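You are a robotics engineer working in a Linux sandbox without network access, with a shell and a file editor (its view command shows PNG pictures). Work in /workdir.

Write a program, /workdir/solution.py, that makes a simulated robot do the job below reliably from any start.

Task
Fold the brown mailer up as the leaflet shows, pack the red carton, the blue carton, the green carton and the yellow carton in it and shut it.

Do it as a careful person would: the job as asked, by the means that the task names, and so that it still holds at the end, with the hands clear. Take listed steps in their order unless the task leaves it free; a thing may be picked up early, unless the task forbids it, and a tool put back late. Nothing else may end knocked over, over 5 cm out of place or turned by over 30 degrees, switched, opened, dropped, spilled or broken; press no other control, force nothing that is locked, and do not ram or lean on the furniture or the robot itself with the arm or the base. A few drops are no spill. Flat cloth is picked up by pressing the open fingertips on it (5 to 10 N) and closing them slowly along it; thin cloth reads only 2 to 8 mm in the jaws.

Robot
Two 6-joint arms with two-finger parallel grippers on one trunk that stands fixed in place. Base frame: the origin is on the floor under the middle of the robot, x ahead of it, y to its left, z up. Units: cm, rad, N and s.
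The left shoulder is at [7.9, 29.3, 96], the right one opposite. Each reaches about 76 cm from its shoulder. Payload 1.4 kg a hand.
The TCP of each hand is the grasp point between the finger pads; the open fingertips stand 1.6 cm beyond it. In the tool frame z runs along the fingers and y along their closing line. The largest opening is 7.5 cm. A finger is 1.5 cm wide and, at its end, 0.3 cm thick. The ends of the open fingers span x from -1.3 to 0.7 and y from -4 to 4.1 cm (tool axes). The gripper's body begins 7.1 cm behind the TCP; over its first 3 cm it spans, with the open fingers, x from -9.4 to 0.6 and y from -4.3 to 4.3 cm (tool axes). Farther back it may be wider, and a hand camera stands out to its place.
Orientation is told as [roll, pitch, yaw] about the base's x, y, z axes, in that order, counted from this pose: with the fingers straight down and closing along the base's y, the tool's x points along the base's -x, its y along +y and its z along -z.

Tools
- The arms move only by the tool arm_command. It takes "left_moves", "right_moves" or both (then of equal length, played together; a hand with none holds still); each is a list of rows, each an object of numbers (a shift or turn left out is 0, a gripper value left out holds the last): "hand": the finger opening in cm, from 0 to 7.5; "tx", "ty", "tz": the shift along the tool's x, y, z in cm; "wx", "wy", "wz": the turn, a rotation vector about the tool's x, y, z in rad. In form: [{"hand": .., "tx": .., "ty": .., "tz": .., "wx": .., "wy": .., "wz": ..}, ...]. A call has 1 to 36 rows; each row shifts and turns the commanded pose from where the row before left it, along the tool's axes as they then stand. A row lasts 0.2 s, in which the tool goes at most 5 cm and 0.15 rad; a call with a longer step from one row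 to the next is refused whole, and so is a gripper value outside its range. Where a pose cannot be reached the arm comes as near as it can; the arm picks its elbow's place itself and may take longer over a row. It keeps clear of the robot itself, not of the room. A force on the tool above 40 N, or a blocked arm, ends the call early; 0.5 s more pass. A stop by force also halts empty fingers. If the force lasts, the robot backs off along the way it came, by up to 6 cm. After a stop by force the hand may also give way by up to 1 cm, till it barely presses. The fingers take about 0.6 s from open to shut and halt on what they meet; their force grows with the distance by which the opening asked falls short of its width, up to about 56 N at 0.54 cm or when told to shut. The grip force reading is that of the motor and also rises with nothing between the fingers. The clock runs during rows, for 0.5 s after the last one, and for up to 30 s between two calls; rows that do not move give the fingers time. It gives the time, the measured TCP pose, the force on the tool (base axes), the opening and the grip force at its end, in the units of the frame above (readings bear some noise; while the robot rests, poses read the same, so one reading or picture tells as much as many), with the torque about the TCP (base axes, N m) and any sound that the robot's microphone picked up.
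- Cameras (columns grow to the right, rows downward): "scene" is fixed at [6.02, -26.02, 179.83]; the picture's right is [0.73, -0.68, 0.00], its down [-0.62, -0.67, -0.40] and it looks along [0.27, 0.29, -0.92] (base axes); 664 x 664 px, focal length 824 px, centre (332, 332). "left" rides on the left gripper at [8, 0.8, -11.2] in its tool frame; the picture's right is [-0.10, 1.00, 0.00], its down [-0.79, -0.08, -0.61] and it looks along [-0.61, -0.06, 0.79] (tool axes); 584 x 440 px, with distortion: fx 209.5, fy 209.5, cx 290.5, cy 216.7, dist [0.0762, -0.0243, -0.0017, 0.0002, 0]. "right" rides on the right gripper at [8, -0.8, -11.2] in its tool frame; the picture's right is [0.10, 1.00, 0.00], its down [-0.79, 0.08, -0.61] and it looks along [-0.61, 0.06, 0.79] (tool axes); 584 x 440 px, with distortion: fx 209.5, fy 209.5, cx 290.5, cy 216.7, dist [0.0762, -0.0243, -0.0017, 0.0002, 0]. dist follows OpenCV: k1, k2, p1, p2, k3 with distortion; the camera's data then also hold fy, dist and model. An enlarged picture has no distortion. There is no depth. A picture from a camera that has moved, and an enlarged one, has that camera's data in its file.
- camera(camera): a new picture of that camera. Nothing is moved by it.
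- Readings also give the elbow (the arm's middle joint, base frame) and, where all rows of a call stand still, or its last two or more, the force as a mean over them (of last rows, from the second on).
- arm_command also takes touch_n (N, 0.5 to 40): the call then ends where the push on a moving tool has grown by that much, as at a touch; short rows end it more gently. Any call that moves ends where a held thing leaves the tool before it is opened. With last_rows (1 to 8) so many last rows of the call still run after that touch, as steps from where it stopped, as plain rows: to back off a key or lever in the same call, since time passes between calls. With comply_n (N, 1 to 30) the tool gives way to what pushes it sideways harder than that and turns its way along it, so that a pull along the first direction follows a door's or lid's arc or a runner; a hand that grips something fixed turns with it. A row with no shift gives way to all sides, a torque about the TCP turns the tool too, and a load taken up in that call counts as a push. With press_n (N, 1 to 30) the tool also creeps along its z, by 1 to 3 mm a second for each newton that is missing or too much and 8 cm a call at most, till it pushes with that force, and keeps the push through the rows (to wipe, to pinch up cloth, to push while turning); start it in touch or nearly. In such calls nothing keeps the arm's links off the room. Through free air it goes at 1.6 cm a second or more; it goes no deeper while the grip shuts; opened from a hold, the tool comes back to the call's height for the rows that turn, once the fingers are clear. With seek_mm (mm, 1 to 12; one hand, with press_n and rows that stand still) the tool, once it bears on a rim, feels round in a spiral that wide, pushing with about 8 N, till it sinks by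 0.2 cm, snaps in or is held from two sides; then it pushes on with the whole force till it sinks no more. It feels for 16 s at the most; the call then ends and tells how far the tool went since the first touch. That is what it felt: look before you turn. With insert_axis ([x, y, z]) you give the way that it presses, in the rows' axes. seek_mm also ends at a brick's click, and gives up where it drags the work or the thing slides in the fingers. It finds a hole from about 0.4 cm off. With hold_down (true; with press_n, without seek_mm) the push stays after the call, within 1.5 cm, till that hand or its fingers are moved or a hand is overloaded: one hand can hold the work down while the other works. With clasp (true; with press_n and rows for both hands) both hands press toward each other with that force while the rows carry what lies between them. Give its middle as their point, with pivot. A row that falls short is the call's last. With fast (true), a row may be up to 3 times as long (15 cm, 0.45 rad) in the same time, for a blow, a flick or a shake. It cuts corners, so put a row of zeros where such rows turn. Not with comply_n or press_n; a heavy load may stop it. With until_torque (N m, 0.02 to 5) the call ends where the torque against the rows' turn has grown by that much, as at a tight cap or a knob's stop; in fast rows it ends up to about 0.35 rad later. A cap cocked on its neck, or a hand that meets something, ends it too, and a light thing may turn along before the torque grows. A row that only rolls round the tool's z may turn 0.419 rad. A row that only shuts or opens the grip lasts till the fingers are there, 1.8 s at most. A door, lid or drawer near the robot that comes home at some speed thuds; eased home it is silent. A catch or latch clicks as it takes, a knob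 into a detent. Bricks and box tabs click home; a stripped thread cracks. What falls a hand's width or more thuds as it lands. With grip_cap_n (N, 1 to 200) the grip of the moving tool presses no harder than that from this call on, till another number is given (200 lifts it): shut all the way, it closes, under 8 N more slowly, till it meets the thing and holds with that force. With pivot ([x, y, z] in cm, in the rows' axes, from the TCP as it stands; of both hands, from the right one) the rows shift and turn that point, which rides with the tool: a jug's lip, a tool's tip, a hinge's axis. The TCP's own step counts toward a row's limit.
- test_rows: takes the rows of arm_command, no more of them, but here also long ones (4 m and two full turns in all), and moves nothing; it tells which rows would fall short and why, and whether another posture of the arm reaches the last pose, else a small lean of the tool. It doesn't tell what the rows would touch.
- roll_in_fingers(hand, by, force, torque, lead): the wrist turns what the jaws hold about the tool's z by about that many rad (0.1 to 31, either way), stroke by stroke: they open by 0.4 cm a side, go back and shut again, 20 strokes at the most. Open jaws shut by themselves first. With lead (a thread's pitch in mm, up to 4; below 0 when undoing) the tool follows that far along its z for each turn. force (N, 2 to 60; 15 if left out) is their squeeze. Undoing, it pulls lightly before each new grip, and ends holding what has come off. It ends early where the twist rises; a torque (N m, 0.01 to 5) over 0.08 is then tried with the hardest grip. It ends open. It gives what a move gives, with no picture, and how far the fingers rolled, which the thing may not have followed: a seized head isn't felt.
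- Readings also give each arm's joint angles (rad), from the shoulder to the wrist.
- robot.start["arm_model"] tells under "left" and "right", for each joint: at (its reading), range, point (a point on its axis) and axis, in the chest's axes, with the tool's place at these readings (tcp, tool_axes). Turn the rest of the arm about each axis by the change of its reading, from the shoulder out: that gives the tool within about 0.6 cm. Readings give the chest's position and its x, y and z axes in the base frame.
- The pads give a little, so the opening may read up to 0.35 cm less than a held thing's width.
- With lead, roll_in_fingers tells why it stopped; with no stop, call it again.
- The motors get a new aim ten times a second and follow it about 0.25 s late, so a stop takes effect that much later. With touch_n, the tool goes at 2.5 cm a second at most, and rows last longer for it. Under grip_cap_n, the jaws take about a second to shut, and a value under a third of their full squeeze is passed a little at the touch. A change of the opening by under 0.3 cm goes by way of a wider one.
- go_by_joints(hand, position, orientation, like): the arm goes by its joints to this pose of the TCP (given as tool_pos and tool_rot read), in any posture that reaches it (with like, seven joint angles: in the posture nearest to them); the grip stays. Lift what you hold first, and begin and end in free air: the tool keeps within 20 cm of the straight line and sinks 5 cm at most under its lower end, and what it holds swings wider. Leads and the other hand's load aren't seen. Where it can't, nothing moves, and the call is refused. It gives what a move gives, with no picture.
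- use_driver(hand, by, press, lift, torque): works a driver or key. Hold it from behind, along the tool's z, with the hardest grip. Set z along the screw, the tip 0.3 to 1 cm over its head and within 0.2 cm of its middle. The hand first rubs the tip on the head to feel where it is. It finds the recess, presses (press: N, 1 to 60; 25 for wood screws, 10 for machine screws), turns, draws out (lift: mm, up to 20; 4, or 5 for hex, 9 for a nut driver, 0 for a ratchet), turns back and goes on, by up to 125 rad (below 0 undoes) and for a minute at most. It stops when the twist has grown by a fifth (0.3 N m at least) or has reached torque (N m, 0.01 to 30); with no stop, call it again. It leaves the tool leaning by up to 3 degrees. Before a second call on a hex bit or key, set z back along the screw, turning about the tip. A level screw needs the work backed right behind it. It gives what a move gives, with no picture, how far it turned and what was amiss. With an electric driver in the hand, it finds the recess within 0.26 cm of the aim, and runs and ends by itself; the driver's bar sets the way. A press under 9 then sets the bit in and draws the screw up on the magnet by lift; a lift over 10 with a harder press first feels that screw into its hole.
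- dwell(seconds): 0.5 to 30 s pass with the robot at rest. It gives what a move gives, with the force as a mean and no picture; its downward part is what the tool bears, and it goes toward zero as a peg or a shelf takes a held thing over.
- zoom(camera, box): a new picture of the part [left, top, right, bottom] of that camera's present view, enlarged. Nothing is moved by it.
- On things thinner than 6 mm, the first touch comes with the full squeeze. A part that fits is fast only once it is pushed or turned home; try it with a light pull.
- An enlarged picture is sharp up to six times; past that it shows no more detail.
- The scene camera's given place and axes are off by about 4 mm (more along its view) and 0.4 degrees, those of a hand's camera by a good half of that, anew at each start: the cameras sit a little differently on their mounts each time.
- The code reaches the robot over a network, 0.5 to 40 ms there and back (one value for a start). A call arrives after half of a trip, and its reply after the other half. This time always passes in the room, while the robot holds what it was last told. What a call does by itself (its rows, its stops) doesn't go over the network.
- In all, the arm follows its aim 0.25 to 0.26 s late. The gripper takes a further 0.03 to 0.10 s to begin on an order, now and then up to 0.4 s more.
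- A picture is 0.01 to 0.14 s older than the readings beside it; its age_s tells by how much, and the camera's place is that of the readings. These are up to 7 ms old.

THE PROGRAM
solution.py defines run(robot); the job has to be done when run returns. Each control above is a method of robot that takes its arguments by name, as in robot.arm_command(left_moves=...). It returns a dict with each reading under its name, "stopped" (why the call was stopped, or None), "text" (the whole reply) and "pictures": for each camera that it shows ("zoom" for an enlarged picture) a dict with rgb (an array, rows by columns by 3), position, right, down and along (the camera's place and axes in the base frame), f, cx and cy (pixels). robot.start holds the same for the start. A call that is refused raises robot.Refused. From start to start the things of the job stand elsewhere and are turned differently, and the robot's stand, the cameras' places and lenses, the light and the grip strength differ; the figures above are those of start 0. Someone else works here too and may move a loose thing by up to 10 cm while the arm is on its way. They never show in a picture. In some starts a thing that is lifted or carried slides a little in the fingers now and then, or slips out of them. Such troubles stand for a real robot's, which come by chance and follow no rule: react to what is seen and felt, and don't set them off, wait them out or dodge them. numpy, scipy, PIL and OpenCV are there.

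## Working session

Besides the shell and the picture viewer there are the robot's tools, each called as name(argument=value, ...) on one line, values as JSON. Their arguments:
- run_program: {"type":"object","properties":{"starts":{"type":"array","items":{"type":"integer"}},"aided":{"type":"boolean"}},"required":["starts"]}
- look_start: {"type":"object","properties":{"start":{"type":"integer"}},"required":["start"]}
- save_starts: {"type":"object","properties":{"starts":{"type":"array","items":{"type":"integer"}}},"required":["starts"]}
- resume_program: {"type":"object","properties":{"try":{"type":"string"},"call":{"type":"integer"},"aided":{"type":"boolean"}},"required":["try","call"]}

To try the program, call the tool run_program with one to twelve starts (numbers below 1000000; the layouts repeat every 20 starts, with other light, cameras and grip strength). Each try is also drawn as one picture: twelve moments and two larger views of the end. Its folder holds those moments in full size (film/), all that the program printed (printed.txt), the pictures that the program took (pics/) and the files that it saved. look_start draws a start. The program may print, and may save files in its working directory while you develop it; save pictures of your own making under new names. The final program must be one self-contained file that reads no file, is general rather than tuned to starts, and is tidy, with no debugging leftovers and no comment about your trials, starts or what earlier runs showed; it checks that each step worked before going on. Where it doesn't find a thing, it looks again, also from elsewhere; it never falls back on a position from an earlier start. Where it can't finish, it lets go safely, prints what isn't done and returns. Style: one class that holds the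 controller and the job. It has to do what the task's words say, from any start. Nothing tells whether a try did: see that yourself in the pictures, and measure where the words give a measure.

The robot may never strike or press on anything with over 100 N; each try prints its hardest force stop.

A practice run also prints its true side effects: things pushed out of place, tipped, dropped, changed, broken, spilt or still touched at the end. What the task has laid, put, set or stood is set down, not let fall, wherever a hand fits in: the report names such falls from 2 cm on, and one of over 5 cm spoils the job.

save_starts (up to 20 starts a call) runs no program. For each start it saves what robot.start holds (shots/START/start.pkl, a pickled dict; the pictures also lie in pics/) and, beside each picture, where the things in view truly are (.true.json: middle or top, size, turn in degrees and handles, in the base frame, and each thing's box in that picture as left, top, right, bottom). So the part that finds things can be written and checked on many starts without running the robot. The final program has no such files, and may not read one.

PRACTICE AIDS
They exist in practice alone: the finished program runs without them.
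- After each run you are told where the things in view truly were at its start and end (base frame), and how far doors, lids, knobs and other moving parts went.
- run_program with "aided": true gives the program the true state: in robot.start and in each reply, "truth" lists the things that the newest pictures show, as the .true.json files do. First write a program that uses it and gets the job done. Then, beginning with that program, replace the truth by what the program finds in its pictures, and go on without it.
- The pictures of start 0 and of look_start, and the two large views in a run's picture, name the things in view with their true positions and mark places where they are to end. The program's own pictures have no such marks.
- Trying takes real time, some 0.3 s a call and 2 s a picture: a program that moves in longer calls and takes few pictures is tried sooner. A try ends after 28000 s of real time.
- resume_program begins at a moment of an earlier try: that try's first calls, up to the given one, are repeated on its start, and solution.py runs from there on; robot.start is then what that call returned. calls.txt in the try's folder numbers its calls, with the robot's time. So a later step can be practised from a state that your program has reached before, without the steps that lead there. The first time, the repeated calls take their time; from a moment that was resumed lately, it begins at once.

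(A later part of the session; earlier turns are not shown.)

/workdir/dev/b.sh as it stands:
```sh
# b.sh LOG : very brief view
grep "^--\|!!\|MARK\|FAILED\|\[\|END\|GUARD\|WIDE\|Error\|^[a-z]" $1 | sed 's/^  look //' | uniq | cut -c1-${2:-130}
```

run_program(starts=[0,1,2,3,4,5,6,7], aided=true)

```text
start 0: the program ran to its end; ended at 456 s after 309 calls; force stops 0; side effects: mailer front is still touched; picture: runs/070_start0/film.png
truly, at the start (base frame, cm): brown mailer middle [23.4, 1.6, 74.1], turned -111.0 degrees; red carton middle [45.8, 15.9, 75.0], turned -175.0 degrees; brown mailer inside top [23.8, 1.4, 74.3], turned -111.0 degrees; blue carton middle [39.7, -17.5, 75.0], turned -94.0 degrees; green carton middle [49.7, 22.9, 75.0], turned 155.0 degrees; yellow carton middle [50.1, -17.6, 75.0], turned -53.0 degrees; brown mailer left inner wall middle [29.8, 18.1, 74.1], turned to -0.0 degrees (shut 90.0, open 0.0); brown mailer left wall top middle [28.7, 15.3, 74.1], turned to -0.0 degrees (shut 90.0, open 0.0); brown mailer left back ear middle [34.5, 8.8, 74.1], turned to 0.0 degrees (shut 90.0, open 0.0); brown mailer left outer wall middle [27.6, 12.4, 74.1], turned to -0.0 degrees (shut 90.0, open 0.0); brown mailer left lid wing middle [41.6, 4.9, 74.1], turned to 0.0 degrees (shut 90.0, open 0.0); brown mailer left front ear middle [20.1, 14.4, 74.1], turned to -0.0 degrees (shut 90.0, open 0.0); brown mailer back wall middle [30.8, -1.3, 74.1], turned to -0.0 degrees (shut 90.0, open 0.0); brown mailer lid middle [38.0, -4.1, 74.1], turned to -0.0 degrees (shut 90.0, open 0.0); brown mailer front wall middle [16.1, 4.4, 74.1], turned to 0.0 degrees (shut 90.0, open 0.0); mailer leaflet middle [62.2, 2.5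, 88.5], turned -90.0 degrees
truly, at the end (base frame, cm): brown mailer middle [36.9, 0.8, 74.2], turned -90.0 degrees; red carton middle [46.2, 17.5, 75.0], turned -175.0 degrees; brown mailer inside top [37.3, 0.8, 74.3], turned -90.0 degrees; blue carton middle [43.1, -17.3, 75.2], turned -100.0 degrees; green carton middle [49.7, 22.9, 75.0], turned 155.0 degrees; yellow carton middle [51.0, -17.6, 75.0], turned -63.0 degrees; brown mailer front wall middle [31.6, 0.8, 76.9], turned to 87.0 degrees (shut 90.0, open 0.0); brown mailer left front ear middle [33.8, 9.6, 76.9], turned to 82.8 degrees (shut 90.0, open 0.0); brown mailer left outer wall middle [36.9, 12.4, 74.2], turned to 0.4 degrees (shut 90.0, open 0.0); brown mailer left wall top middle [36.9, 15.5, 74.2], turned to -0.0 degrees (shut 90.0, open 0.0); brown mailer left back ear middle [44.2, 10.3, 76.7], turned to 64.6 degrees (shut 90.0, open 0.0); brown mailer back wall middle [44.7, 0.8, 74.7], turned to 11.6 degrees (shut 90.0, open 0.0); brown mailer right front ear middle [30.8, -9.8, 76.7], turned to -19.4 degrees (shut 90.0, open 0.0); brown mailer left inner wall middle [36.9, 18.5, 74.2], turned to -0.0 degrees (shut 90.0, open 0.0); brown mailer lid middle [47.5, 0.8, 80.3], turned to 77.9 degrees (shut 90.0, open 0.0); brown mailer right inner wall middle [36.8, -16.9, 74.2], turned to 0.2 degrees (shut 90.0, open 0.0)
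truly, parts that move: brown mailer left inner wall turns from 90 (shut) to 0 (open) degrees: -0 at the start, -0 to -0 on the way, -0 at the end; brown mailer left wall top turns from 90 (shut) to 0 (open) degrees: -0 at the start, -0 to -0 on the way, -0 at the end; brown mailer left back ear turns from 90 (shut) to 0 (open) degrees: 0 at the start, 0 to 119.3 on the way, 64.6 at the end; brown mailer left outer wall turns from 90 (shut) to 0 (open) degrees: -0 at the start, -0 to 3.2 on the way, 0.4 at the end; brown mailer left lid wing turns from 90 (shut) to 0 (open) degrees: 0 at the start, -1.1 to 0.3 on the way, -1 at the end; brown mailer left front ear turns from 90 (shut) to 0 (open) degrees: -0 at the start, -19.5 to 147.4 on the way, 82.8 at the end; brown mailer back wall turns from 90 (shut) to 0 (open) degrees: -0 at the start, -0 to 66.1 on the way, 11.6 at the end; brown mailer lid turns from 90 (shut) to 0 (open) degrees: -0 at the start, -0 to 139.4 on the way, 77.9 at the end

start 1: the program ran to its end; ended at 687 s after 434 calls; force stops 7, the hardest at 50 N; side effects: none; picture: runs/070_start1/film.png
truly, at the start (base frame, cm): brown mailer middle [37.9, 5.3, 74.1], turned -81.0 degrees; red carton middle [59.8, 25.9, 75.0], turned -102.0 degrees; brown mailer inside top [38.3, 5.3, 74.3], turned -81.0 degrees; blue carton middle [51.1, -10.8, 75.0], turned -111.0 degrees; green carton middle [66.2, 14.7, 75.0], turned -64.0 degrees; yellow carton middle [58.8, -12.0, 75.0], turned 82.0 degrees; brown mailer left outer wall middle [36.0, 16.7, 74.1], turned to -0.0 degrees (shut 90.0, open 0.0); brown mailer left wall top middle [35.4, 19.8, 74.1], turned to -0.0 degrees (shut 90.0, open 0.0); brown mailer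 left inner wall middle [35.0, 22.7, 74.1], turned to -0.0 degrees (shut 90.0, open 0.0); brown mailer left back ear middle [43.8, 17.1, 74.1], turned to 0.0 degrees (shut 90.0, open 0.0); brown mailer left front ear middle [28.4, 14.6, 74.1], turned to -0.0 degrees (shut 90.0, open 0.0); brown mailer back wall middle [45.7, 6.6, 74.1], turned to -0.0 degrees (shut 90.0, open 0.0); brown mailer front wall middle [30.1, 4.0, 74.1], turned to 0.0 degrees (shut 90.0, open 0.0); brown mailer left lid wing middle [51.8, 17.4, 74.1], turned to 0.0 degrees (shut 90.0, open 0.0); brown mailer lid middle [53.3, 7.9, 74.1], turned to -0.0 degrees (shut 90.0, open 0.0); brown mailer right outer wall middle [39.8, -6.2, 74.1], turned to -0.0 degrees (shut 90.0, open 0.0)
truly, at the end (base frame, cm): brown mailer middle [37.2, 2.1, 74.1], turned -90.0 degrees; red carton middle [59.8, 25.9, 75.0], turned -102.0 degrees; brown mailer inside top [37.6, 2.1, 74.3], turned -90.0 degrees; blue carton middle [55.1, -9.7, 75.0], turned -80.0 degrees; green carton middle [66.2, 14.7, 75.0], turned -64.0 degrees; yellow carton middle [58.9, -12.1, 75.0], turned 83.0 degrees; brown mailer left wall top middle [37.2, 14.1, 78.9], turned to 54.5 degrees (shut 90.0, open 0.0); brown mailer left lid wing middle [42.0, 11.8, 84.7], turned to 0.9 degrees (shut 90.0, open 0.0); brown mailer right lid wing middle [41.7, -7.6, 84.7], turned to 7.6 degrees (shut 90.0, open 0.0); brown mailer left inner wall middle [37.2, 12.4, 81.3], turned to 20.3 degrees (shut 90.0, open 0.0); brown mailer right wall top middle [37.2, -6.4, 79.7], turned to 80.7 degrees (shut 90.0, open 0.0); brown mailer left outer wall middle [37.2, 12.6, 76.4], turned to 53.2 degrees (shut 90.0, open 0.0); brown mailer right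 outer wall middle [37.2, -6.7, 76.9], turned to 89.5 degrees (shut 90.0, open 0.0); brown mailer left back ear middle [40.2, 10.8, 76.8], turned to 85.6 degrees (shut 90.0, open 0.0); brown mailer right inner wall middle [37.2, -6.0, 77.1], turned to 98.5 degrees (shut 90.0, open 0.0); brown mailer left front ear middle [34.2, 10.6, 76.9], turned to 89.2 degrees (shut 90.0, open 0.0)
truly, parts that move: brown mailer left outer wall turns from 90 (shut) to 0 (open) degrees: -0 at the start, -0 to 93.5 on the way, 53.2 at the end; brown mailer left wall top turns from 90 (shut) to 0 (open) degrees: -0 at the start, -0 to 97.2 on the way, 54.5 at the end; brown mailer left inner wall turns from 90 (shut) to 0 (open) degrees: -0 at the start, -0 to 46.4 on the way, 20.3 at the end; brown mailer left back ear turns from 90 (shut) to 0 (open) degrees: 0 at the start, -4 to 140 on the way, 85.6 at the end; brown mailer left front ear turns from 90 (shut) to 0 (open) degrees: -0 at the start, -37.4 to 155.1 on the way, 89.2 at the end; brown mailer back wall turns from 90 (shut) to 0 (open) degrees: -0 at the start, -0 to 148.8 on the way, 88.9 at the end; brown mailer front wall turns from 90 (shut) to 0 (open) degrees: 0 at the start, 0 to 150.9 on the way, 87.1 at the end; brown mailer left lid wing turns from 90 (shut) to 0 (open) degrees: 0 at the start, 0 to 1.4 on the way, 0.9 at the end

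start 2: the program ran to its end; ended at 924 s after 629 calls; force stops 0; side effects: mailer flap is still touched; picture: runs/070_start2/film.png
truly, at the start (base frame, cm): brown mailer middle [39.9, 1.2, 74.1], turned -101.0 degrees; red carton middle [65.7, 11.1, 75.0], turned -68.0 degrees; brown mailer inside top [40.3, 1.2, 74.3], turned -101.0 degrees; blue carton middle [55.6, -19.8, 75.0], turned -169.0 degrees; green carton middle [53.4, 17.8, 75.0], turned 142.0 degrees; yellow carton middle [64.8, -20.6, 75.0], turned -136.0 degrees; brown mailer left front ear middle [34.3, 13.2, 74.1], turned to -0.0 degrees (shut 90.0, open 0.0); brown mailer front wall middle [32.2, 2.7, 74.1], turned to 0.0 degrees (shut 90.0, open 0.0); brown mailer left outer wall middle [42.1, 12.6, 74.1], turned to -0.0 degrees (shut 90.0, open 0.0); brown mailer left wall top middle [42.6, 15.7, 74.1], turned to -0.0 degrees (shut 90.0, open 0.0); brown mailer left inner wall middle [43.2, 18.6, 74.1], turned to -0.0 degrees (shut 90.0, open 0.0); brown mailer right front ear middle [30.3, -7.9, 74.1], turned to -0.0 degrees (shut 90.0, open 0.0); brown mailer right inner wall middle [36.7, -16.1, 74.1], turned to -0.0 degrees (shut 90.0, open 0.0); brown mailer right wall top middle [37.2, -13.2, 74.1], turned to -0.0 degrees (shut 90.0, open 0.0); brown mailer right outer wall middle [37.8, -10.2, 74.1], turned to -0.0 degrees (shut 90.0, open 0.0); brown mailer left back ear middle [49.5, 10.4, 74.1], turned to 0.0 degrees (shut 90.0, open 0.0)
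truly, at the end (base frame, cm): brown mailer middle [21.0, 4.1, 72.2], turned -101.0 degrees; red carton middle [21.4, 7.2, 73.9], turned -101.0 degrees; blue carton middle [23.4, 0.3, 73.2], turned -101.0 degrees; green carton middle [24.6, 6.8, 74.3], turned 79.0 degrees; yellow carton middle [20.2, 0.8, 72.8], turned -101.0 degrees; brown mailer right lid wing middle [19.6, -4.8, 80.4], turned to 93.3 degrees (shut 90.0, open 0.0); brown mailer left lid wing middle [22.4, 10.2, 82.9], turned to 84.9 degrees (shut 90.0, open 0.0); brown mailer right wall top middle [18.7, -4.9, 76.3], turned to 81.0 degrees (shut 90.0, open 0.0); brown mailer tuck flap middle [17.9, 2.2, 86.9], turned to 61.6 degrees (shut 90.0, open 0.0); brown mailer left wall top middle [21.8, 11.6, 79.1], turned to 80.8 degrees (shut 90.0, open 0.0); brown mailer right outer wall middle [19.0, -4.9, 73.5], turned to 89.5 degrees (shut 90.0, open 0.0); brown mailer left outer wall middle [22.2, 12.3, 76.4], turned to 89.6 degrees (shut 90.0, open 0.0); brown mailer right inner wall middle [19.1, -4.2, 73.8], turned to 98.2 degrees (shut 90.0, open 0.0); brown mailer right back ear middle [21.9, -5.1, 73.7], turned to 89.5 degrees (shut 90.0, open 0.0); brown mailer right front ear middle [16.1, -3.9, 73.2], turned to 89.4 degrees (shut 90.0, open 0.0); brown mailer left front ear middle [19.2, 12.6, 75.9], turned to 89.4 degrees (shut 90.0, open 0.0)
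truly, parts that move: brown mailer left front ear turns from 90 (shut) to 0 (open) degrees: -0 at the start, -45 to 148.3 on the way, 89.4 at the end; brown mailer front wall turns from 90 (shut) to 0 (open) degrees: 0 at the start, 0 to 153 on the way, 87.3 at the end; brown mailer left outer wall turns from 90 (shut) to 0 (open) degrees: -0 at the start, -0 to 90.5 on the way, 89.6 at the end; brown mailer left wall top turns from 90 (shut) to 0 (open) degrees: -0 at the start, -0 to 99 on the way, 80.8 at the end; brown mailer left inner wall turns from 90 (shut) to 0 (open) degrees: -0 at the start, -0 to 110.6 on the way, 98.4 at the end; brown mailer right front ear turns from 90 (shut) to 0 (open) degrees: -0 at the start, -45 to 147.3 on the way, 89.4 at the end; brown mailer right inner wall turns from 90 (shut) to 0 (open) degrees: -0 at the start, -0 to 111 on the way, 98.2 at the end; brown mailer right wall top turns from 90 (shut) to 0 (open) degrees: -0 at the start, -0.9 to 98.4 on the way, 81 at the end

start 3: the program ran to its end; ended at 727 s after 439 calls; force stops 0; side effects: mailer front is still touched; picture: runs/070_start3/film.png
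truly, at the start (base frame, cm): brown mailer middle [33.4, 13.6, 74.1], turned -90.0 degrees; red carton middle [42.4, 36.0, 75.0], turned 20.0 degrees; brown mailer inside top [33.8, 13.6, 74.3], turned -90.0 degrees; blue carton middle [49.9, -8.8, 75.0], turned -11.0 degrees; green carton middle [50.6, 34.1, 75.0], turned 70.0 degrees; yellow carton middle [55.6, -0.5, 75.0], turned 110.0 degrees; brown mailer left outer wall middle [33.3, 25.2, 74.1], turned to -0.0 degrees (shut 90.0, open 0.0); brown mailer left wall top middle [33.3, 28.3, 74.1], turned to -0.0 degrees (shut 90.0, open 0.0); brown mailer left front ear middle [25.6, 24.3, 74.1], turned to -0.0 degrees (shut 90.0, open 0.0); brown mailer left inner wall middle [33.3, 31.3, 74.1], turned to -0.0 degrees (shut 90.0, open 0.0); brown mailer left back ear middle [41.1, 24.4, 74.1], turned to 0.0 degrees (shut 90.0, open 0.0); brown mailer front wall middle [25.5, 13.6, 74.1], turned to 0.0 degrees (shut 90.0, open 0.0); brown mailer back wall middle [41.3, 13.6, 74.1], turned to -0.0 degrees (shut 90.0, open 0.0); brown mailer left lid wing middle [49.0, 23.4, 74.1], turned to 0.0 degrees (shut 90.0, open 0.0); brown mailer lid middle [49.0, 13.7, 74.1], turned to -0.0 degrees (shut 90.0, open 0.0); brown mailer right front ear middle [25.7, 2.8, 74.1], turned to -0.0 degrees (shut 90.0, open 0.0)
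truly, at the end (base frame, cm): brown mailer middle [37.1, 7.5, 74.2], turned -90.0 degrees; red carton middle [45.6, 37.7, 75.0], turned 44.0 degrees; brown mailer inside top [37.5, 7.5, 74.3], turned -90.0 degrees; blue carton middle [49.9, -8.8, 75.0], turned -11.0 degrees; green carton middle [50.6, 34.1, 75.0], turned 70.0 degrees; yellow carton middle [55.8, -0.5, 75.0], turned 109.0 degrees; brown mailer front wall middle [31.7, 7.5, 76.9], turned to 86.4 degrees (shut 90.0, open 0.0); brown mailer left front ear middle [33.9, 16.2, 76.9], turned to 83.4 degrees (shut 90.0, open 0.0); brown mailer left back ear middle [40.4, 16.5, 77.1], turned to 76.5 degrees (shut 90.0, open 0.0); brown mailer left outer wall middle [37.0, 19.1, 74.2], turned to 0.6 degrees (shut 90.0, open 0.0); brown mailer back wall middle [42.6, 7.5, 76.9], turned to 81.3 degrees (shut 90.0, open 0.0); brown mailer right front ear middle [34.0, -1.3, 76.9], turned to 83.3 degrees (shut 90.0, open 0.0); brown mailer left wall top middle [37.0, 22.2, 74.2], turned to 0.7 degrees (shut 90.0, open 0.0); brown mailer lid middle [43.3, 7.5, 84.6], turned to 6.3 degrees (shut 90.0, open 0.0); brown mailer left lid wing middle [43.2, 17.2, 84.6], turned to 0.1 degrees (shut 90.0, open 0.0); brown mailer right inner wall middle [37.1, -2.3, 80.0], turned to 67.6 degrees (shut 90.0, open 0.0)
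truly, parts that move: brown mailer left outer wall turns from 90 (shut) to 0 (open) degrees: -0 at the start, -0 to 2.3 on the way, 0.6 at the end; brown mailer left wall top turns from 90 (shut) to 0 (open) degrees: -0 at the start, -0 to 1.2 on the way, 0.7 at the end; brown mailer left front ear turns from 90 (shut) to 0 (open) degrees: -0 at the start, -39.8 to 149.2 on the way, 83.4 at the end; brown mailer left inner wall turns from 90 (shut) to 0 (open) degrees: -0 at the start, -0 to 0.1 on the way, 0 at the end; brown mailer left back ear turns from 90 (shut) to 0 (open) degrees: 0 at the start, -17.9 to 137.6 on the way, 76.5 at the end; brown mailer front wall turns from 90 (shut) to 0 (open) degrees: 0 at the start, 0 to 151.4 on the way, 86.4 at the end; brown mailer back wall turns from 90 (shut) to 0 (open) degrees: -0 at the start, -0 to 150.6 on the way, 81.3 at the end; brown mailer left lid wing turns from 90 (shut) to 0 (open) degrees: 0 at the start, 0 to 0.2 on the way, 0.1 at the end

start 4: the program ran to its end; ended at 86 s after 72 calls; force stops 0; side effects: none; picture: runs/070_start4/film.png
truly, at the start (base frame, cm): brown mailer middle [30.6, 5.4, 74.1], turned -69.0 degrees; red carton middle [32.4, 26.9, 75.0], turned 143.0 degrees; brown mailer inside top [31.0, 5.6, 74.3], turned -69.0 degrees; blue carton middle [42.4, -15.6, 75.0], turned -40.0 degrees; green carton middle [46.8, 29.3, 75.0], turned 56.0 degrees; yellow carton middle [54.5, -10.2, 75.0], turned 56.0 degrees; brown mailer left back ear middle [34.1, 18.2, 74.1], turned to 0.0 degrees (shut 90.0, open 0.0); brown mailer left inner wall middle [24.3, 21.9, 74.1], turned to 0.0 degrees (shut 90.0, open 0.0); brown mailer left wall top middle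 [25.4, 19.1, 74.1], turned to -0.0 degrees (shut 90.0, open 0.0); brown mailer left outer wall middle [26.5, 16.2, 74.1], turned to -0.0 degrees (shut 90.0, open 0.0); brown mailer left lid wing middle [41.8, 20.1, 74.1], turned to 0.0 degrees (shut 90.0, open 0.0); brown mailer back wall middle [38.0, 8.2, 74.1], turned to -0.0 degrees (shut 90.0, open 0.0); brown mailer left front ear middle [19.6, 12.7, 74.1], turned to -0.0 degrees (shut 90.0, open 0.0); brown mailer lid middle [45.3, 11.0, 74.1], turned to -0.0 degrees (shut 90.0, open 0.0); brown mailer tuck flap middle [52.1, 13.7, 74.1], turned to -0.0 degrees (shut 90.0, open 0.0); brown mailer front wall middle [23.3, 2.6, 74.1], turned to 0.0 degrees (shut 90.0, open 0.0)
truly, at the end (base frame, cm): brown mailer middle [30.6, 5.4, 74.1], turned -69.0 degrees; red carton middle [32.4, 26.9, 75.0], turned 143.0 degrees; brown mailer inside top [31.0, 5.6, 74.3], turned -69.0 degrees; blue carton middle [42.4, -15.6, 75.0], turned -40.0 degrees; green carton middle [46.8, 29.3, 75.0], turned 56.0 degrees; yellow carton middle [54.5, -10.2, 75.0], turned 56.0 degrees; brown mailer left inner wall middle [24.3, 21.9, 74.1], turned to 0.0 degrees (shut 90.0, open 0.0); brown mailer left wall top middle [25.4, 19.1, 74.1], turned to -0.0 degrees (shut 90.0, open 0.0); brown mailer left outer wall middle [26.5, 16.2, 74.1], turned to -0.0 degrees (shut 90.0, open 0.0); brown mailer left back ear middle [34.1, 18.2, 74.1], turned to 0.0 degrees (shut 90.0, open 0.0); brown mailer left front ear middle [19.6, 12.7, 74.1], turned to -0.0 degrees (shut 90.0, open 0.0); brown mailer left lid wing middle [41.8, 20.1, 74.1], turned to 0.0 degrees (shut 90.0, open 0.0); brown mailer back wall middle [38.0, 8.2, 74.1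], turned to -0.0 degrees (shut 90.0, open 0.0); brown mailer front wall middle [23.3, 2.6, 74.1], turned to 0.0 degrees (shut 90.0, open 0.0); brown mailer lid middle [45.3, 11.0, 74.1], turned to -0.0 degrees (shut 90.0, open 0.0); brown mailer tuck flap middle [52.1, 13.7, 74.1], turned to -0.0 degrees (shut 90.0, open 0.0)
truly, parts that move: brown mailer left back ear turns from 90 (shut) to 0 (open) degrees: 0 at the start, 0 to 0 on the way, 0 at the end; brown mailer left inner wall turns from 90 (shut) to 0 (open) degrees: 0 at the start, 0 to 0 on the way, 0 at the end; brown mailer left wall top turns from 90 (shut) to 0 (open) degrees: -0 at the start, -0 to -0 on the way, -0 at the end; brown mailer left outer wall turns from 90 (shut) to 0 (open) degrees: -0 at the start, -0 to -0 on the way, -0 at the end; brown mailer left lid wing turns from 90 (shut) to 0 (open) degrees: 0 at the start, 0 to 0 on the way, 0 at the end; brown mailer back wall turns from 90 (shut) to 0 (open) degrees: -0 at the start, -0 to -0 on the way, -0 at the end; brown mailer left front ear turns from 90 (shut) to 0 (open) degrees: -0 at the start, -0 to -0 on the way, -0 at the end; brown mailer lid turns from 90 (shut) to 0 (open) degrees: -0 at the start, -0 to -0 on the way, -0 at the end

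start 5: the program ran to its end; ended at 99 s after 89 calls; force stops 0; side effects: none; picture: runs/070_start5/film.png
truly, at the start (base frame, cm): brown mailer middle [28.4, 12.2, 74.1], turned -108.0 degrees; red carton middle [43.8, 31.5, 75.0], turned 138.0 degrees; brown mailer inside top [28.8, 12.1, 74.3], turned -108.0 degrees; blue carton middle [54.0, -16.3, 75.0], turned 176.0 degrees; green carton middle [52.7, 26.7, 75.0], turned -38.0 degrees; yellow carton middle [39.6, -14.4, 75.0], turned -95.0 degrees; brown mailer left wall top middle [33.0, 26.1, 74.1], turned to -0.0 degrees (shut 90.0, open 0.0); brown mailer left outer wall middle [32.1, 23.2, 74.1], turned to -0.0 degrees (shut 90.0, open 0.0); brown mailer left inner wall middle [34.0, 29.0, 74.1], turned to -0.0 degrees (shut 90.0, open 0.0); brown mailer left front ear middle [24.4, 24.8, 74.1], turned to -0.0 degrees (shut 90.0, open 0.0); brown mailer left back ear middle [39.1, 19.9, 74.1], turned to 0.0 degrees (shut 90.0, open 0.0); brown mailer front wall middle [20.9, 14.7, 74.1], turned to 0.0 degrees (shut 90.0, open 0.0); brown mailer back wall middle [35.9, 9.7, 74.1], turned to -0.0 degrees (shut 90.0, open 0.0); brown mailer left lid wing middle [46.3, 16.4, 74.1], turned to 0.0 degrees (shut 90.0, open 0.0); brown mailer lid middle [43.2, 7.2, 74.1], turned to -0.0 degrees (shut 90.0, open 0.0); brown mailer right front ear middle [17.6, 4.5, 74.1], turned to -0.0 degrees (shut 90.0, open 0.0)
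truly, at the end (base frame, cm): brown mailer middle [28.4, 12.2, 74.1], turned -108.0 degrees; red carton middle [43.8, 31.5, 75.0], turned 138.0 degrees; brown mailer inside top [28.8, 12.1, 74.3], turned -108.0 degrees; blue carton middle [54.0, -16.3, 75.0], turned 176.0 degrees; green carton middle [52.7, 26.7, 75.0], turned -38.0 degrees; yellow carton middle [39.6, -14.4, 75.0], turned -95.0 degrees; brown mailer right lid wing middle [40.2, -2.0, 74.1], turned to 0.0 degrees (shut 90.0, open 0.0); brown mailer left inner wall middle [34.0, 29.0, 74.1], turned to -0.0 degrees (shut 90.0, open 0.0); brown mailer right back ear middle [32.3, -0.4, 74.1], turned to 0.0 degrees (shut 90.0, open 0.0); brown mailer left wall top middle [33.0, 26.1, 74.1], turned to -0.0 degrees (shut 90.0, open 0.0); brown mailer left outer wall middle [32.1, 23.2, 74.1], turned to -0.0 degrees (shut 90.0, open 0.0); brown mailer right inner wall middle [22.8, -4.6, 74.1], turned to -0.0 degrees (shut 90.0, open 0.0); brown mailer right wall top middle [23.7, -1.7, 74.1], turned to -0.0 degrees (shut 90.0, open 0.0); brown mailer left front ear middle [24.4, 24.8, 74.1], turned to -0.0 degrees (shut 90.0, open 0.0); brown mailer left back ear middle [39.1, 19.9, 74.1], turned to 0.0 degrees (shut 90.0, open 0.0); brown mailer right outer wall middle [24.7, 1.2, 74.1], turned to -0.0 degrees (shut 90.0, open 0.0)
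truly, parts that move: brown mailer left wall top turns from 90 (shut) to 0 (open) degrees: -0 at the start, -0 to -0 on the way, -0 at the end; brown mailer left outer wall turns from 90 (shut) to 0 (open) degrees: -0 at the start, -0 to -0 on the way, -0 at the end; brown mailer left inner wall turns from 90 (shut) to 0 (open) degrees: -0 at the start, -0 to -0 on the way, -0 at the end; brown mailer left front ear turns from 90 (shut) to 0 (open) degrees: -0 at the start, -0 to -0 on the way, -0 at the end; brown mailer left back ear turns from 90 (shut) to 0 (open) degrees: 0 at the start, 0 to 0 on the way, 0 at the end; brown mailer front wall turns from 90 (shut) to 0 (open) degrees: 0 at the start, 0 to 0 on the way, 0 at the end; brown mailer back wall turns from 90 (shut) to 0 (open) degrees: -0 at the start, -0 to -0 on the way, -0 at the end; brown mailer left lid wing turns from 90 (shut) to 0 (open) degrees: 0 at the start, 0 to 0 on the way, 0 at the end

start 6: the program ran to its end; ended at 92 s after 78 calls; force stops 0; side effects: none; picture: runs/070_start6/film.png
truly, at the start (base frame, cm): brown mailer middle [32.4, 2.1, 74.1], turned -100.0 degrees; red carton middle [44.3, 18.9, 75.0], turned -96.0 degrees; brown mailer inside top [32.8, 2.0, 74.3], turned -100.0 degrees; blue carton middle [42.2, -16.4, 75.0], turned -178.0 degrees; green carton middle [54.6, 18.0, 75.0], turned -107.0 degrees; yellow carton middle [53.7, -17.7, 75.0], turned 48.0 degrees; brown mailer right wall top middle [29.9, -12.4, 74.1], turned to -0.0 degrees (shut 90.0, open 0.0); brown mailer right outer wall middle [30.4, -9.4, 74.1], turned to -0.0 degrees (shut 90.0, open 0.0); brown mailer right inner wall middle [29.4, -15.4, 74.1], turned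 to -0.0 degrees (shut 90.0, open 0.0); brown mailer right back ear middle [38.2, -9.8, 74.1], turned to 0.0 degrees (shut 90.0, open 0.0); brown mailer right front ear middle [22.9, -7.2, 74.1], turned to -0.0 degrees (shut 90.0, open 0.0); brown mailer back wall middle [40.2, 0.7, 74.1], turned to -0.0 degrees (shut 90.0, open 0.0); brown mailer right lid wing middle [46.2, -10.1, 74.1], turned to 0.0 degrees (shut 90.0, open 0.0); brown mailer left front ear middle [26.5, 13.9, 74.1], turned to -0.0 degrees (shut 90.0, open 0.0); brown mailer left outer wall middle [34.3, 13.5, 74.1], turned to -0.0 degrees (shut 90.0, open 0.0); brown mailer left wall top middle [34.8, 16.5, 74.1], turned to -0.0 degrees (shut 90.0, open 0.0)
truly, at the end (base frame, cm): brown mailer middle [32.4, 2.1, 74.1], turned -100.0 degrees; red carton middle [50.4, 22.1, 75.0], turned -93.0 degrees; brown mailer inside top [32.8, 2.0, 74.3], turned -100.0 degrees; blue carton middle [42.2, -16.4, 75.0], turned -178.0 degrees; green carton middle [54.6, 18.0, 75.0], turned -107.0 degrees; yellow carton middle [53.7, -17.7, 75.0], turned 48.0 degrees; brown mailer left back ear middle [41.8, 11.3, 74.1], turned to 0.0 degrees (shut 90.0, open 0.0); brown mailer left inner wall middle [35.3, 19.5, 74.1], turned to -0.0 degrees (shut 90.0, open 0.0); brown mailer left wall top middle [34.8, 16.5, 74.1], turned to -0.0 degrees (shut 90.0, open 0.0); brown mailer left lid wing middle [49.5, 9.0, 74.1], turned to 0.0 degrees (shut 90.0, open 0.0); brown mailer left outer wall middle [34.3, 13.5, 74.1], turned to -0.0 degrees (shut 90.0, open 0.0); brown mailer right inner wall middle [29.4, -15.4, 74.1], turned to -0.0 degrees (shut 90.0, open 0.0); brown mailer right wall top middle [29.9, -12.4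, 74.1], turned to -0.0 degrees (shut 90.0, open 0.0); brown mailer back wall middle [40.2, 0.7, 74.1], turned to -0.0 degrees (shut 90.0, open 0.0); brown mailer left front ear middle [26.5, 13.9, 74.1], turned to -0.0 degrees (shut 90.0, open 0.0); brown mailer right outer wall middle [30.4, -9.4, 74.1], turned to -0.0 degrees (shut 90.0, open 0.0)
truly, parts that move: brown mailer right wall top turns from 90 (shut) to 0 (open) degrees: -0 at the start, -0 to -0 on the way, -0 at the end; brown mailer right outer wall turns from 90 (shut) to 0 (open) degrees: -0 at the start, -0 to -0 on the way, -0 at the end; brown mailer right inner wall turns from 90 (shut) to 0 (open) degrees: -0 at the start, -0 to -0 on the way, -0 at the end; brown mailer right back ear turns from 90 (shut) to 0 (open) degrees: 0 at the start, 0 to 0 on the way, 0 at the end; brown mailer right front ear turns from 90 (shut) to 0 (open) degrees: -0 at the start, -0 to -0 on the way, -0 at the end; brown mailer back wall turns from 90 (shut) to 0 (open) degrees: -0 at the start, -0 to -0 on the way, -0 at the end; brown mailer right lid wing turns from 90 (shut) to 0 (open) degrees: 0 at the start, 0 to 0 on the way, 0 at the end; brown mailer left front ear turns from 90 (shut) to 0 (open) degrees: -0 at the start, -0 to -0 on the way, -0 at the end

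start 7: the program ran to its end; ended at 730 s after 537 calls; force stops 3, the hardest at 40 N; side effects: none; picture: runs/070_start7/film.png
truly, at the start (base frame, cm): brown mailer middle [33.9, -9.4, 74.1], turned -103.0 degrees; red carton middle [32.7, 15.1, 75.0], turned 103.0 degrees; brown mailer inside top [34.3, -9.5, 74.3], turned -103.0 degrees; blue carton middle [39.7, -30.4, 75.0], turned 135.0 degrees; green carton middle [54.3, 12.8, 75.0], turned 170.0 degrees; yellow carton middle [51.2, -30.7, 75.0], turned 10.0 degrees; brown mailer left front ear middle [28.8, 2.8, 74.1], turned to -0.0 degrees (shut 90.0, open 0.0); brown mailer left outer wall middle [36.5, 1.9, 74.1], turned to -0.0 degrees (shut 90.0, open 0.0); brown mailer left wall top middle [37.2, 4.9, 74.1], turned to -0.0 degrees (shut 90.0, open 0.0); brown mailer left inner wall middle [37.9, 7.9, 74.1], turned to -0.0 degrees (shut 90.0, open 0.0); brown mailer front wall middle [26.2, -7.6, 74.1], turned to 0.0 degrees (shut 90.0, open 0.0); brown mailer left back ear middle [43.9, -0.7, 74.1], turned to 0.0 degrees (shut 90.0, open 0.0); brown mailer back wall middle [41.6, -11.2, 74.1], turned to -0.0 degrees (shut 90.0, open 0.0); brown mailer right front ear middle [23.9, -18.1, 74.1], turned to -0.0 degrees (shut 90.0, open 0.0); brown mailer left lid wing middle [51.4, -3.5, 74.1], turned to 0.0 degrees (shut 90.0, open 0.0); brown mailer right outer wall middle [31.3, -20.7, 74.1], turned to -0.0 degrees (shut 90.0, open 0.0)
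truly, at the end (base frame, cm): brown mailer middle [36.8, -1.7, 74.1], turned -92.0 degrees; red carton middle [39.3, 1.6, 75.3], turned 88.0 degrees; brown mailer inside top [37.2, -1.7, 74.3], turned -92.0 degrees; blue carton middle [39.9, -5.0, 75.3], turned -88.0 degrees; green carton middle [54.3, 12.8, 75.0], turned 170.0 degrees; yellow carton middle [35.3, -5.2, 75.3], turned 88.0 degrees; brown mailer right lid wing middle [42.1, -11.6, 84.7], turned to 0.6 degrees (shut 90.0, open 0.0); brown mailer left lid wing middle [42.9, 7.8, 84.7], turned to 0.2 degrees (shut 90.0, open 0.0); brown mailer left wall top middle [37.1, 6.8, 79.7], turned to 80.1 degrees (shut 90.0, open 0.0); brown mailer right wall top middle [36.4, -10.2, 79.7], turned to 81.2 degrees (shut 90.0, open 0.0); brown mailer left outer wall middle [37.2, 7.2, 76.9], turned to 89.5 degrees (shut 90.0, open 0.0); brown mailer right outer wall middle [36.4, -10.5, 76.9], turned to 89.5 degrees (shut 90.0, open 0.0); brown mailer left inner wall middle [37.1, 6.5, 77.1], turned to 99.0 degrees (shut 90.0, open 0.0); brown mailer right back ear middle [39.5, -10.3, 76.9], turned to 89.4 degrees (shut 90.0, open 0.0); brown mailer left back ear middle [40.2, 6.7, 76.9], turned to 89.4 degrees (shut 90.0, open 0.0); brown mailer left front ear middle [34.1, 6.9, 76.9], turned to 89.4 degrees (shut 90.0, open 0.0)
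truly, parts that move: brown mailer left front ear turns from 90 (shut) to 0 (open) degrees: -0 at the start, -43.1 to 145.2 on the way, 89.4 at the end; brown mailer left outer wall turns from 90 (shut) to 0 (open) degrees: -0 at the start, -0.3 to 90.5 on the way, 89.5 at the end; brown mailer left wall top turns from 90 (shut) to 0 (open) degrees: -0 at the start, -1 to 99 on the way, 80.1 at the end; brown mailer left inner wall turns from 90 (shut) to 0 (open) degrees: -0 at the start, -0 to 110.4 on the way, 99 at the end; brown mailer front wall turns from 90 (shut) to 0 (open) degrees: 0 at the start, 0 to 152.3 on the way, 86.4 at the end; brown mailer left back ear turns from 90 (shut) to 0 (open) degrees: 0 at the start, -49.3 to 142 on the way, 89.4 at the end; brown mailer back wall turns from 90 (shut) to 0 (open) degrees: -0 at the start, -0 to 153.9 on the way, 87.4 at the end; brown mailer right front ear turns from 90 (shut) to 0 (open) degrees: -0 at the start, -43.1 to 144.4 on the way, 89.4 at the end
```

```bash
cd /workdir; for s in 4 5 6; do echo "#### $s"; grep -v "calibrate [lr]\|park [lr]" runs/070_start$s/log.txt | tail -12 | cut -c1-170; done
```

```text
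#### 4
  !! out of reach, approached as far as the arm can: row 6 (row 6: the arm would meet the robot's body; short by 2.3 cm and 0.087 rad)
72 86 withdraw l @0.9,26.1,15.3 e0.0,0.0,0.0 F2,1,1 w7.48  box 30.6,5.4,21.0/0
FAILED     self.move({s: ways}, **options)
    ~~~~~~~~~^^^^^^^^^^^^^^^^^^^^^^
  File "solution.py", line 1676, in move
    try: MailerJob.move(s, ways, **kw)
         ~~~~~~~~~~~~~~^^^^^^^^^^^^^^^
  File "solution.py", line 732, in move
    raise InterruptedError(trouble)
InterruptedError: out of reach, approached as far as the arm can: row 6 (row 6: the arm would meet the robot's body; short by 2.3 cm and 0.087 rad)

END box 30.6,5.4,21.0/0
#### 5
88 99 approach r @18.9,21.5,5.8 e0.1,0.0,0.2 F-2,2,1 w5.80  box 28.4,12.2,-18.0/0
  see right 0.82 yellow 1.7,-2.7,12.6 
FAILED     return self.shift_carton(colour, sorted(spots, key=lambda spot: np.linalg.norm(spot - carton.pose[:2]))[:60])
           ~~~~~~~~~~~~~~~~~^^^^^^^^^^^^^^^^^^^^^^^^^^^^^^^^^^^^^^^^^^^^^^^^^^^^^^^^^^^^^^^^^^^^^^^^^^^^^^^^^^^^^
  File "solution.py", line 1361, in shift_carton
    self.bring(s, colour, self.pick(s, colour, grasp), place._replace(p=place.p + 3 * Z))
                          ~~~~~~~~~^^^^^^^^^^^^^^^^^^
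  File "solution.py", line 1327, in pick
    raise InterruptedError(f'the {colour} carton is not where it was')
InterruptedError: the yellow carton is not where it was

END box 28.4,12.2,-18.0/0
#### 6
77 92 approach l @8.9,18.6,5.8 e0.2,-0.3,0.1 F-4,0,0 w5.80  box 32.4,2.1,-10.0/0
  see left 0.08 red -0.0,0.1,0.1 
FAILED     return self.shift_carton(colour, sorted(spots, key=lambda spot: np.linalg.norm(spot - carton.pose[:2]))[:60])
           ~~~~~~~~~~~~~~~~~^^^^^^^^^^^^^^^^^^^^^^^^^^^^^^^^^^^^^^^^^^^^^^^^^^^^^^^^^^^^^^^^^^^^^^^^^^^^^^^^^^^^^
  File "solution.py", line 1361, in shift_carton
    self.bring(s, colour, self.pick(s, colour, grasp), place._replace(p=place.p + 3 * Z))
                          ~~~~~~~~~^^^^^^^^^^^^^^^^^^
  File "solution.py", line 1327, in pick
    raise InterruptedError(f'the {colour} carton is not where it was')
InterruptedError: the red carton is not where it was

END box 32.4,2.1,-10.0/0
```

```bash
cd /workdir && for s in 0 2; do echo "#### $s"; sh dev/b.sh runs/070_start$s/log.txt 120; done
```

```text
#### 0
== MARK 1 call 91 t 103.3 box 23.4,1.6,-21.0/0
-- lifting the back wall
102 23.4,1.6,-21.0 [B=-0] [Lbe=16] | err -0.0,0.0,-0.0
  WIDE look 117 9
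117 32.7,-0.5,-0.2 [B=15] [Lbe=28] | err -0.0,0.1,-0.2 Lbe-2
143 37.0,-0.6,7.4 [B=30] [Lbe=32] | err -0.1,0.1,0.4 Lbe-3
-- lifting the front wall
  GUARD 149  Lid 6>17(34)
163 37.1,0.9,-0.0 [F=51] | err -0.1,0.1,-0.0
== MARK 2 call 165 t 229.9 box 37.2,0.8,0.0/0 F=53 B=28 Lid=22 T=2 Lbe=35
-- folding the back
  WIDE look 184 6
184 37.1,0.8,0.0 [B=86] | err -0.1,0.0,0.0 B+49? Rbe-11
-- folding the front
  WIDE look 190 6
  GUARD 199 pose B 86>86(36) Lid 13>13(86)
211 37.1,0.9,-0.0 [F=91] | err -0.1,0.1,-0.0
== MARK 3 call 212 t 307.0 box 37.2,0.8,0.0/0 F=90 B=36 Lid=86 T=-12 Lfe=-20 Lbe=26 Rfe=-20
-- folding the left back ear
232 37.4,0.7,-0.7 [Lbe=63] | err -0.0,0.1,0.3
-- folding the left front ear
240 37.3,0.7,-0.5 [Lfe=83] | err -0.1,0.1,0.5
-- folding the right back ear
262 37.2,1.1,1.3 [Rbe=-0] | err -0.1,0.1,0.3
  !! stopped in row 5 (right hand): the arm was blocked (forearm on something outside); the commanded pose is now the me
folding the right back ear: stopped in row 5 (right hand): the arm was blocked (forearm on something outside); the comma
273 37.2,1.1,1.2 [Rbe=-2] | err -0.1,0.1,0.2
  !! stopped in row 5 (right hand): the arm was blocked (forearm on something outside); the commanded pose is now the me
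folding the right back ear: stopped in row 5 (right hand): the arm was blocked (forearm on something outside); the comma
292 37.1,0.9,0.3 [Rbe=-2] | err -0.1,0.1,0.3
308 36.8,1.0,0.0 [Rbe=-4] | err -0.1,0.2,0.0 Rbe-3?
FAILED RuntimeError: folding the right back ear did not work
END box 36.9,0.8,0.0/0 F=87 B=12 Lid=78 T=-12 Lfe=83 Lbe=65 Rfe=-19
#### 2
== MARK 1 call 78 t 90.2 box 39.9,1.2,-11.0/0
-- lifting the back wall
89 39.9,1.2,-11.0 [B=-0] [Rbe=17] | err 0.0,-0.1,0.0
105 37.7,1.4,-8.3 [B=29] [Rbe=33] | err -0.0,-0.0,-0.3 Rbe-3
-- lifting the front wall
125 37.2,0.2,-0.6 [F=50] | err -0.1,0.0,-0.6
== MARK 2 call 127 t 170.7 box 37.3,0.2,0.0/0 F=52 B=27 Rbe=35
-- folding the back
146 37.2,0.2,-0.6 [B=90] | err -0.1,0.0,-0.6
-- folding the front
163 37.2,0.3,-0.8 [F=92] | err -0.1,-0.0,-0.8 F+2
== MARK 3 call 164 t 235.1 box 37.3,0.3,0.0/0 F=90 B=90 Lfe=-20 Lbe=-23 Rfe=-20 Rbe=-13
-- folding the left back ear
184 37.0,0.4,-0.5 [Lbe=11] | err -0.1,0.1,-0.5 Lbe-2?
192 37.1,0.3,-0.5 [Lbe=80] | err -0.0,0.0,-0.5
-- folding the left front ear
200 37.0,0.4,-0.5 [Lfe=84] | err -0.1,0.1,-0.5
-- folding the right back ear
222 36.9,0.3,-0.0 [Rbe=80] | err -0.0,0.0,-0.0
-- folding the right front ear
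230 36.9,0.3,0.2 [Rfe=84] | err -0.1,-0.1,-0.8
== MARK 4 call 231 t 354.2 box 37.0,0.4,1.0/0 F=86 B=72 Lfe=83 Lbe=79 Rfe=83 Rbe=78
-- raising the right wall
240 36.6,0.7,0.2 [Ro=47] | err -0.0,-0.0,-0.8
-- locking the right wall
  !!  heard: click
277 36.7,0.6,0.2 [Ro=90] [Rt=72] [Ri=100] | err -0.0,-0.0,-0.8 Rt-8
-- raising the left wall
301 36.8,0.6,-0.3 [Lo=48] | err -0.1,0.1,-0.3 Rt-8
-- locking the left wall
  !!  heard: click
322 36.9,0.7,-0.7 [Lo=91] [Lt=79] [Li=100] | err -0.1,0.1,-0.7 Rt-8
== MARK 5 call 323 t 513.3 box 37.0,0.6,0.0/0 F=88 B=87 Lfe=89 Lbe=89 Lo=90 Lt=80 Li=99 Rfe=89 Rbe=89 Ro=90 Rt=80 Ri=99
packing the red carton: the red carton is not where it was
== MARK 6 call 481 t 667.2 box 36.3,0.6,-2.0/0 F=87 B=87 Lfe=89 Lbe=89 Lo=90 Lt=80 Li=99 Rfe=89 Rbe=89 Ro=90 Rt=80 Ri=99
-- folding the tuck
494 35.6,0.6,-1.7 [T=71] | err -0.3,0.0,-0.7 T+5 Rt-8
-- folding the left wing
502 35.8,0.5,-3.0 [Lw=87] | err -0.0,0.1,0.0 T+5 Rt-8
-- folding the right wing
524 36.9,0.6,0.9 [Rw=104] | err -0.2,-0.0,-0.1 Rw+10?
== MARK 7 call 525 t 757.2 box 37.1,0.6,1.0/0 F=87 B=91 T=66 Lfe=89 Lbe=90 Lo=90 Lt=80 Li=99 Lw=85 Rfe=89 Rbe=90 Ro=90 R
-- shutting the lid
  !! stopped in row 1 (left hand): the held thing left the tool; the commanded pose is now the measured one
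shutting the lid: something is in the way of the hand
  WIDE look 553 9
553 27.3,2.6,-11.1 [Lid=29] [T=66] | err 0.0,0.1,-0.1 Lid+6? Rt-9
  !! stopped in row 7 (left hand): the held thing left the tool; the commanded pose is now the measured one
  !! stopped in row 2 (left hand): the held thing left the tool; the commanded pose is now the measured one
  GUARD lost
  WIDE look 582 16
582 20.7,3.7,-10.1 [Lid=87] [T=-28] | err -0.2,-0.5,0.9 tip-11 B-12 Lid+67 T-131? Rt-9 Rw-133
  GUARD 582  Lid 90>87(20) Rw 94>-40(93)
  !! out of reach, approached as far as the arm can: row 4 (row 4: the arm would meet the robot's body; short by 0.4 cm 
shutting the lid: out of reach, approached as far as the arm can: row 4 (row 4: the arm would meet the robot's body; sho
  !! out of reach, approached as far as the arm can: row 4 (row 4: the arm would meet the robot's body; short by 0.4 cm 
FAILED     self.move({s: ways}, **options)
    raise InterruptedError(trouble)
InterruptedError: out of reach, approached as far as the arm can: row 4 (row 4: the arm would meet the robot's body; sho
END box 21.0,4.1,-11.0/11 F=87 B=91 Lid=20 T=62 Lfe=89 Lbe=90 Lo=90 Lt=81 Li=98 Lw=85 Rfe=89 Rbe=90 Ro=90 Rt=81 Ri=98 Rw
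```

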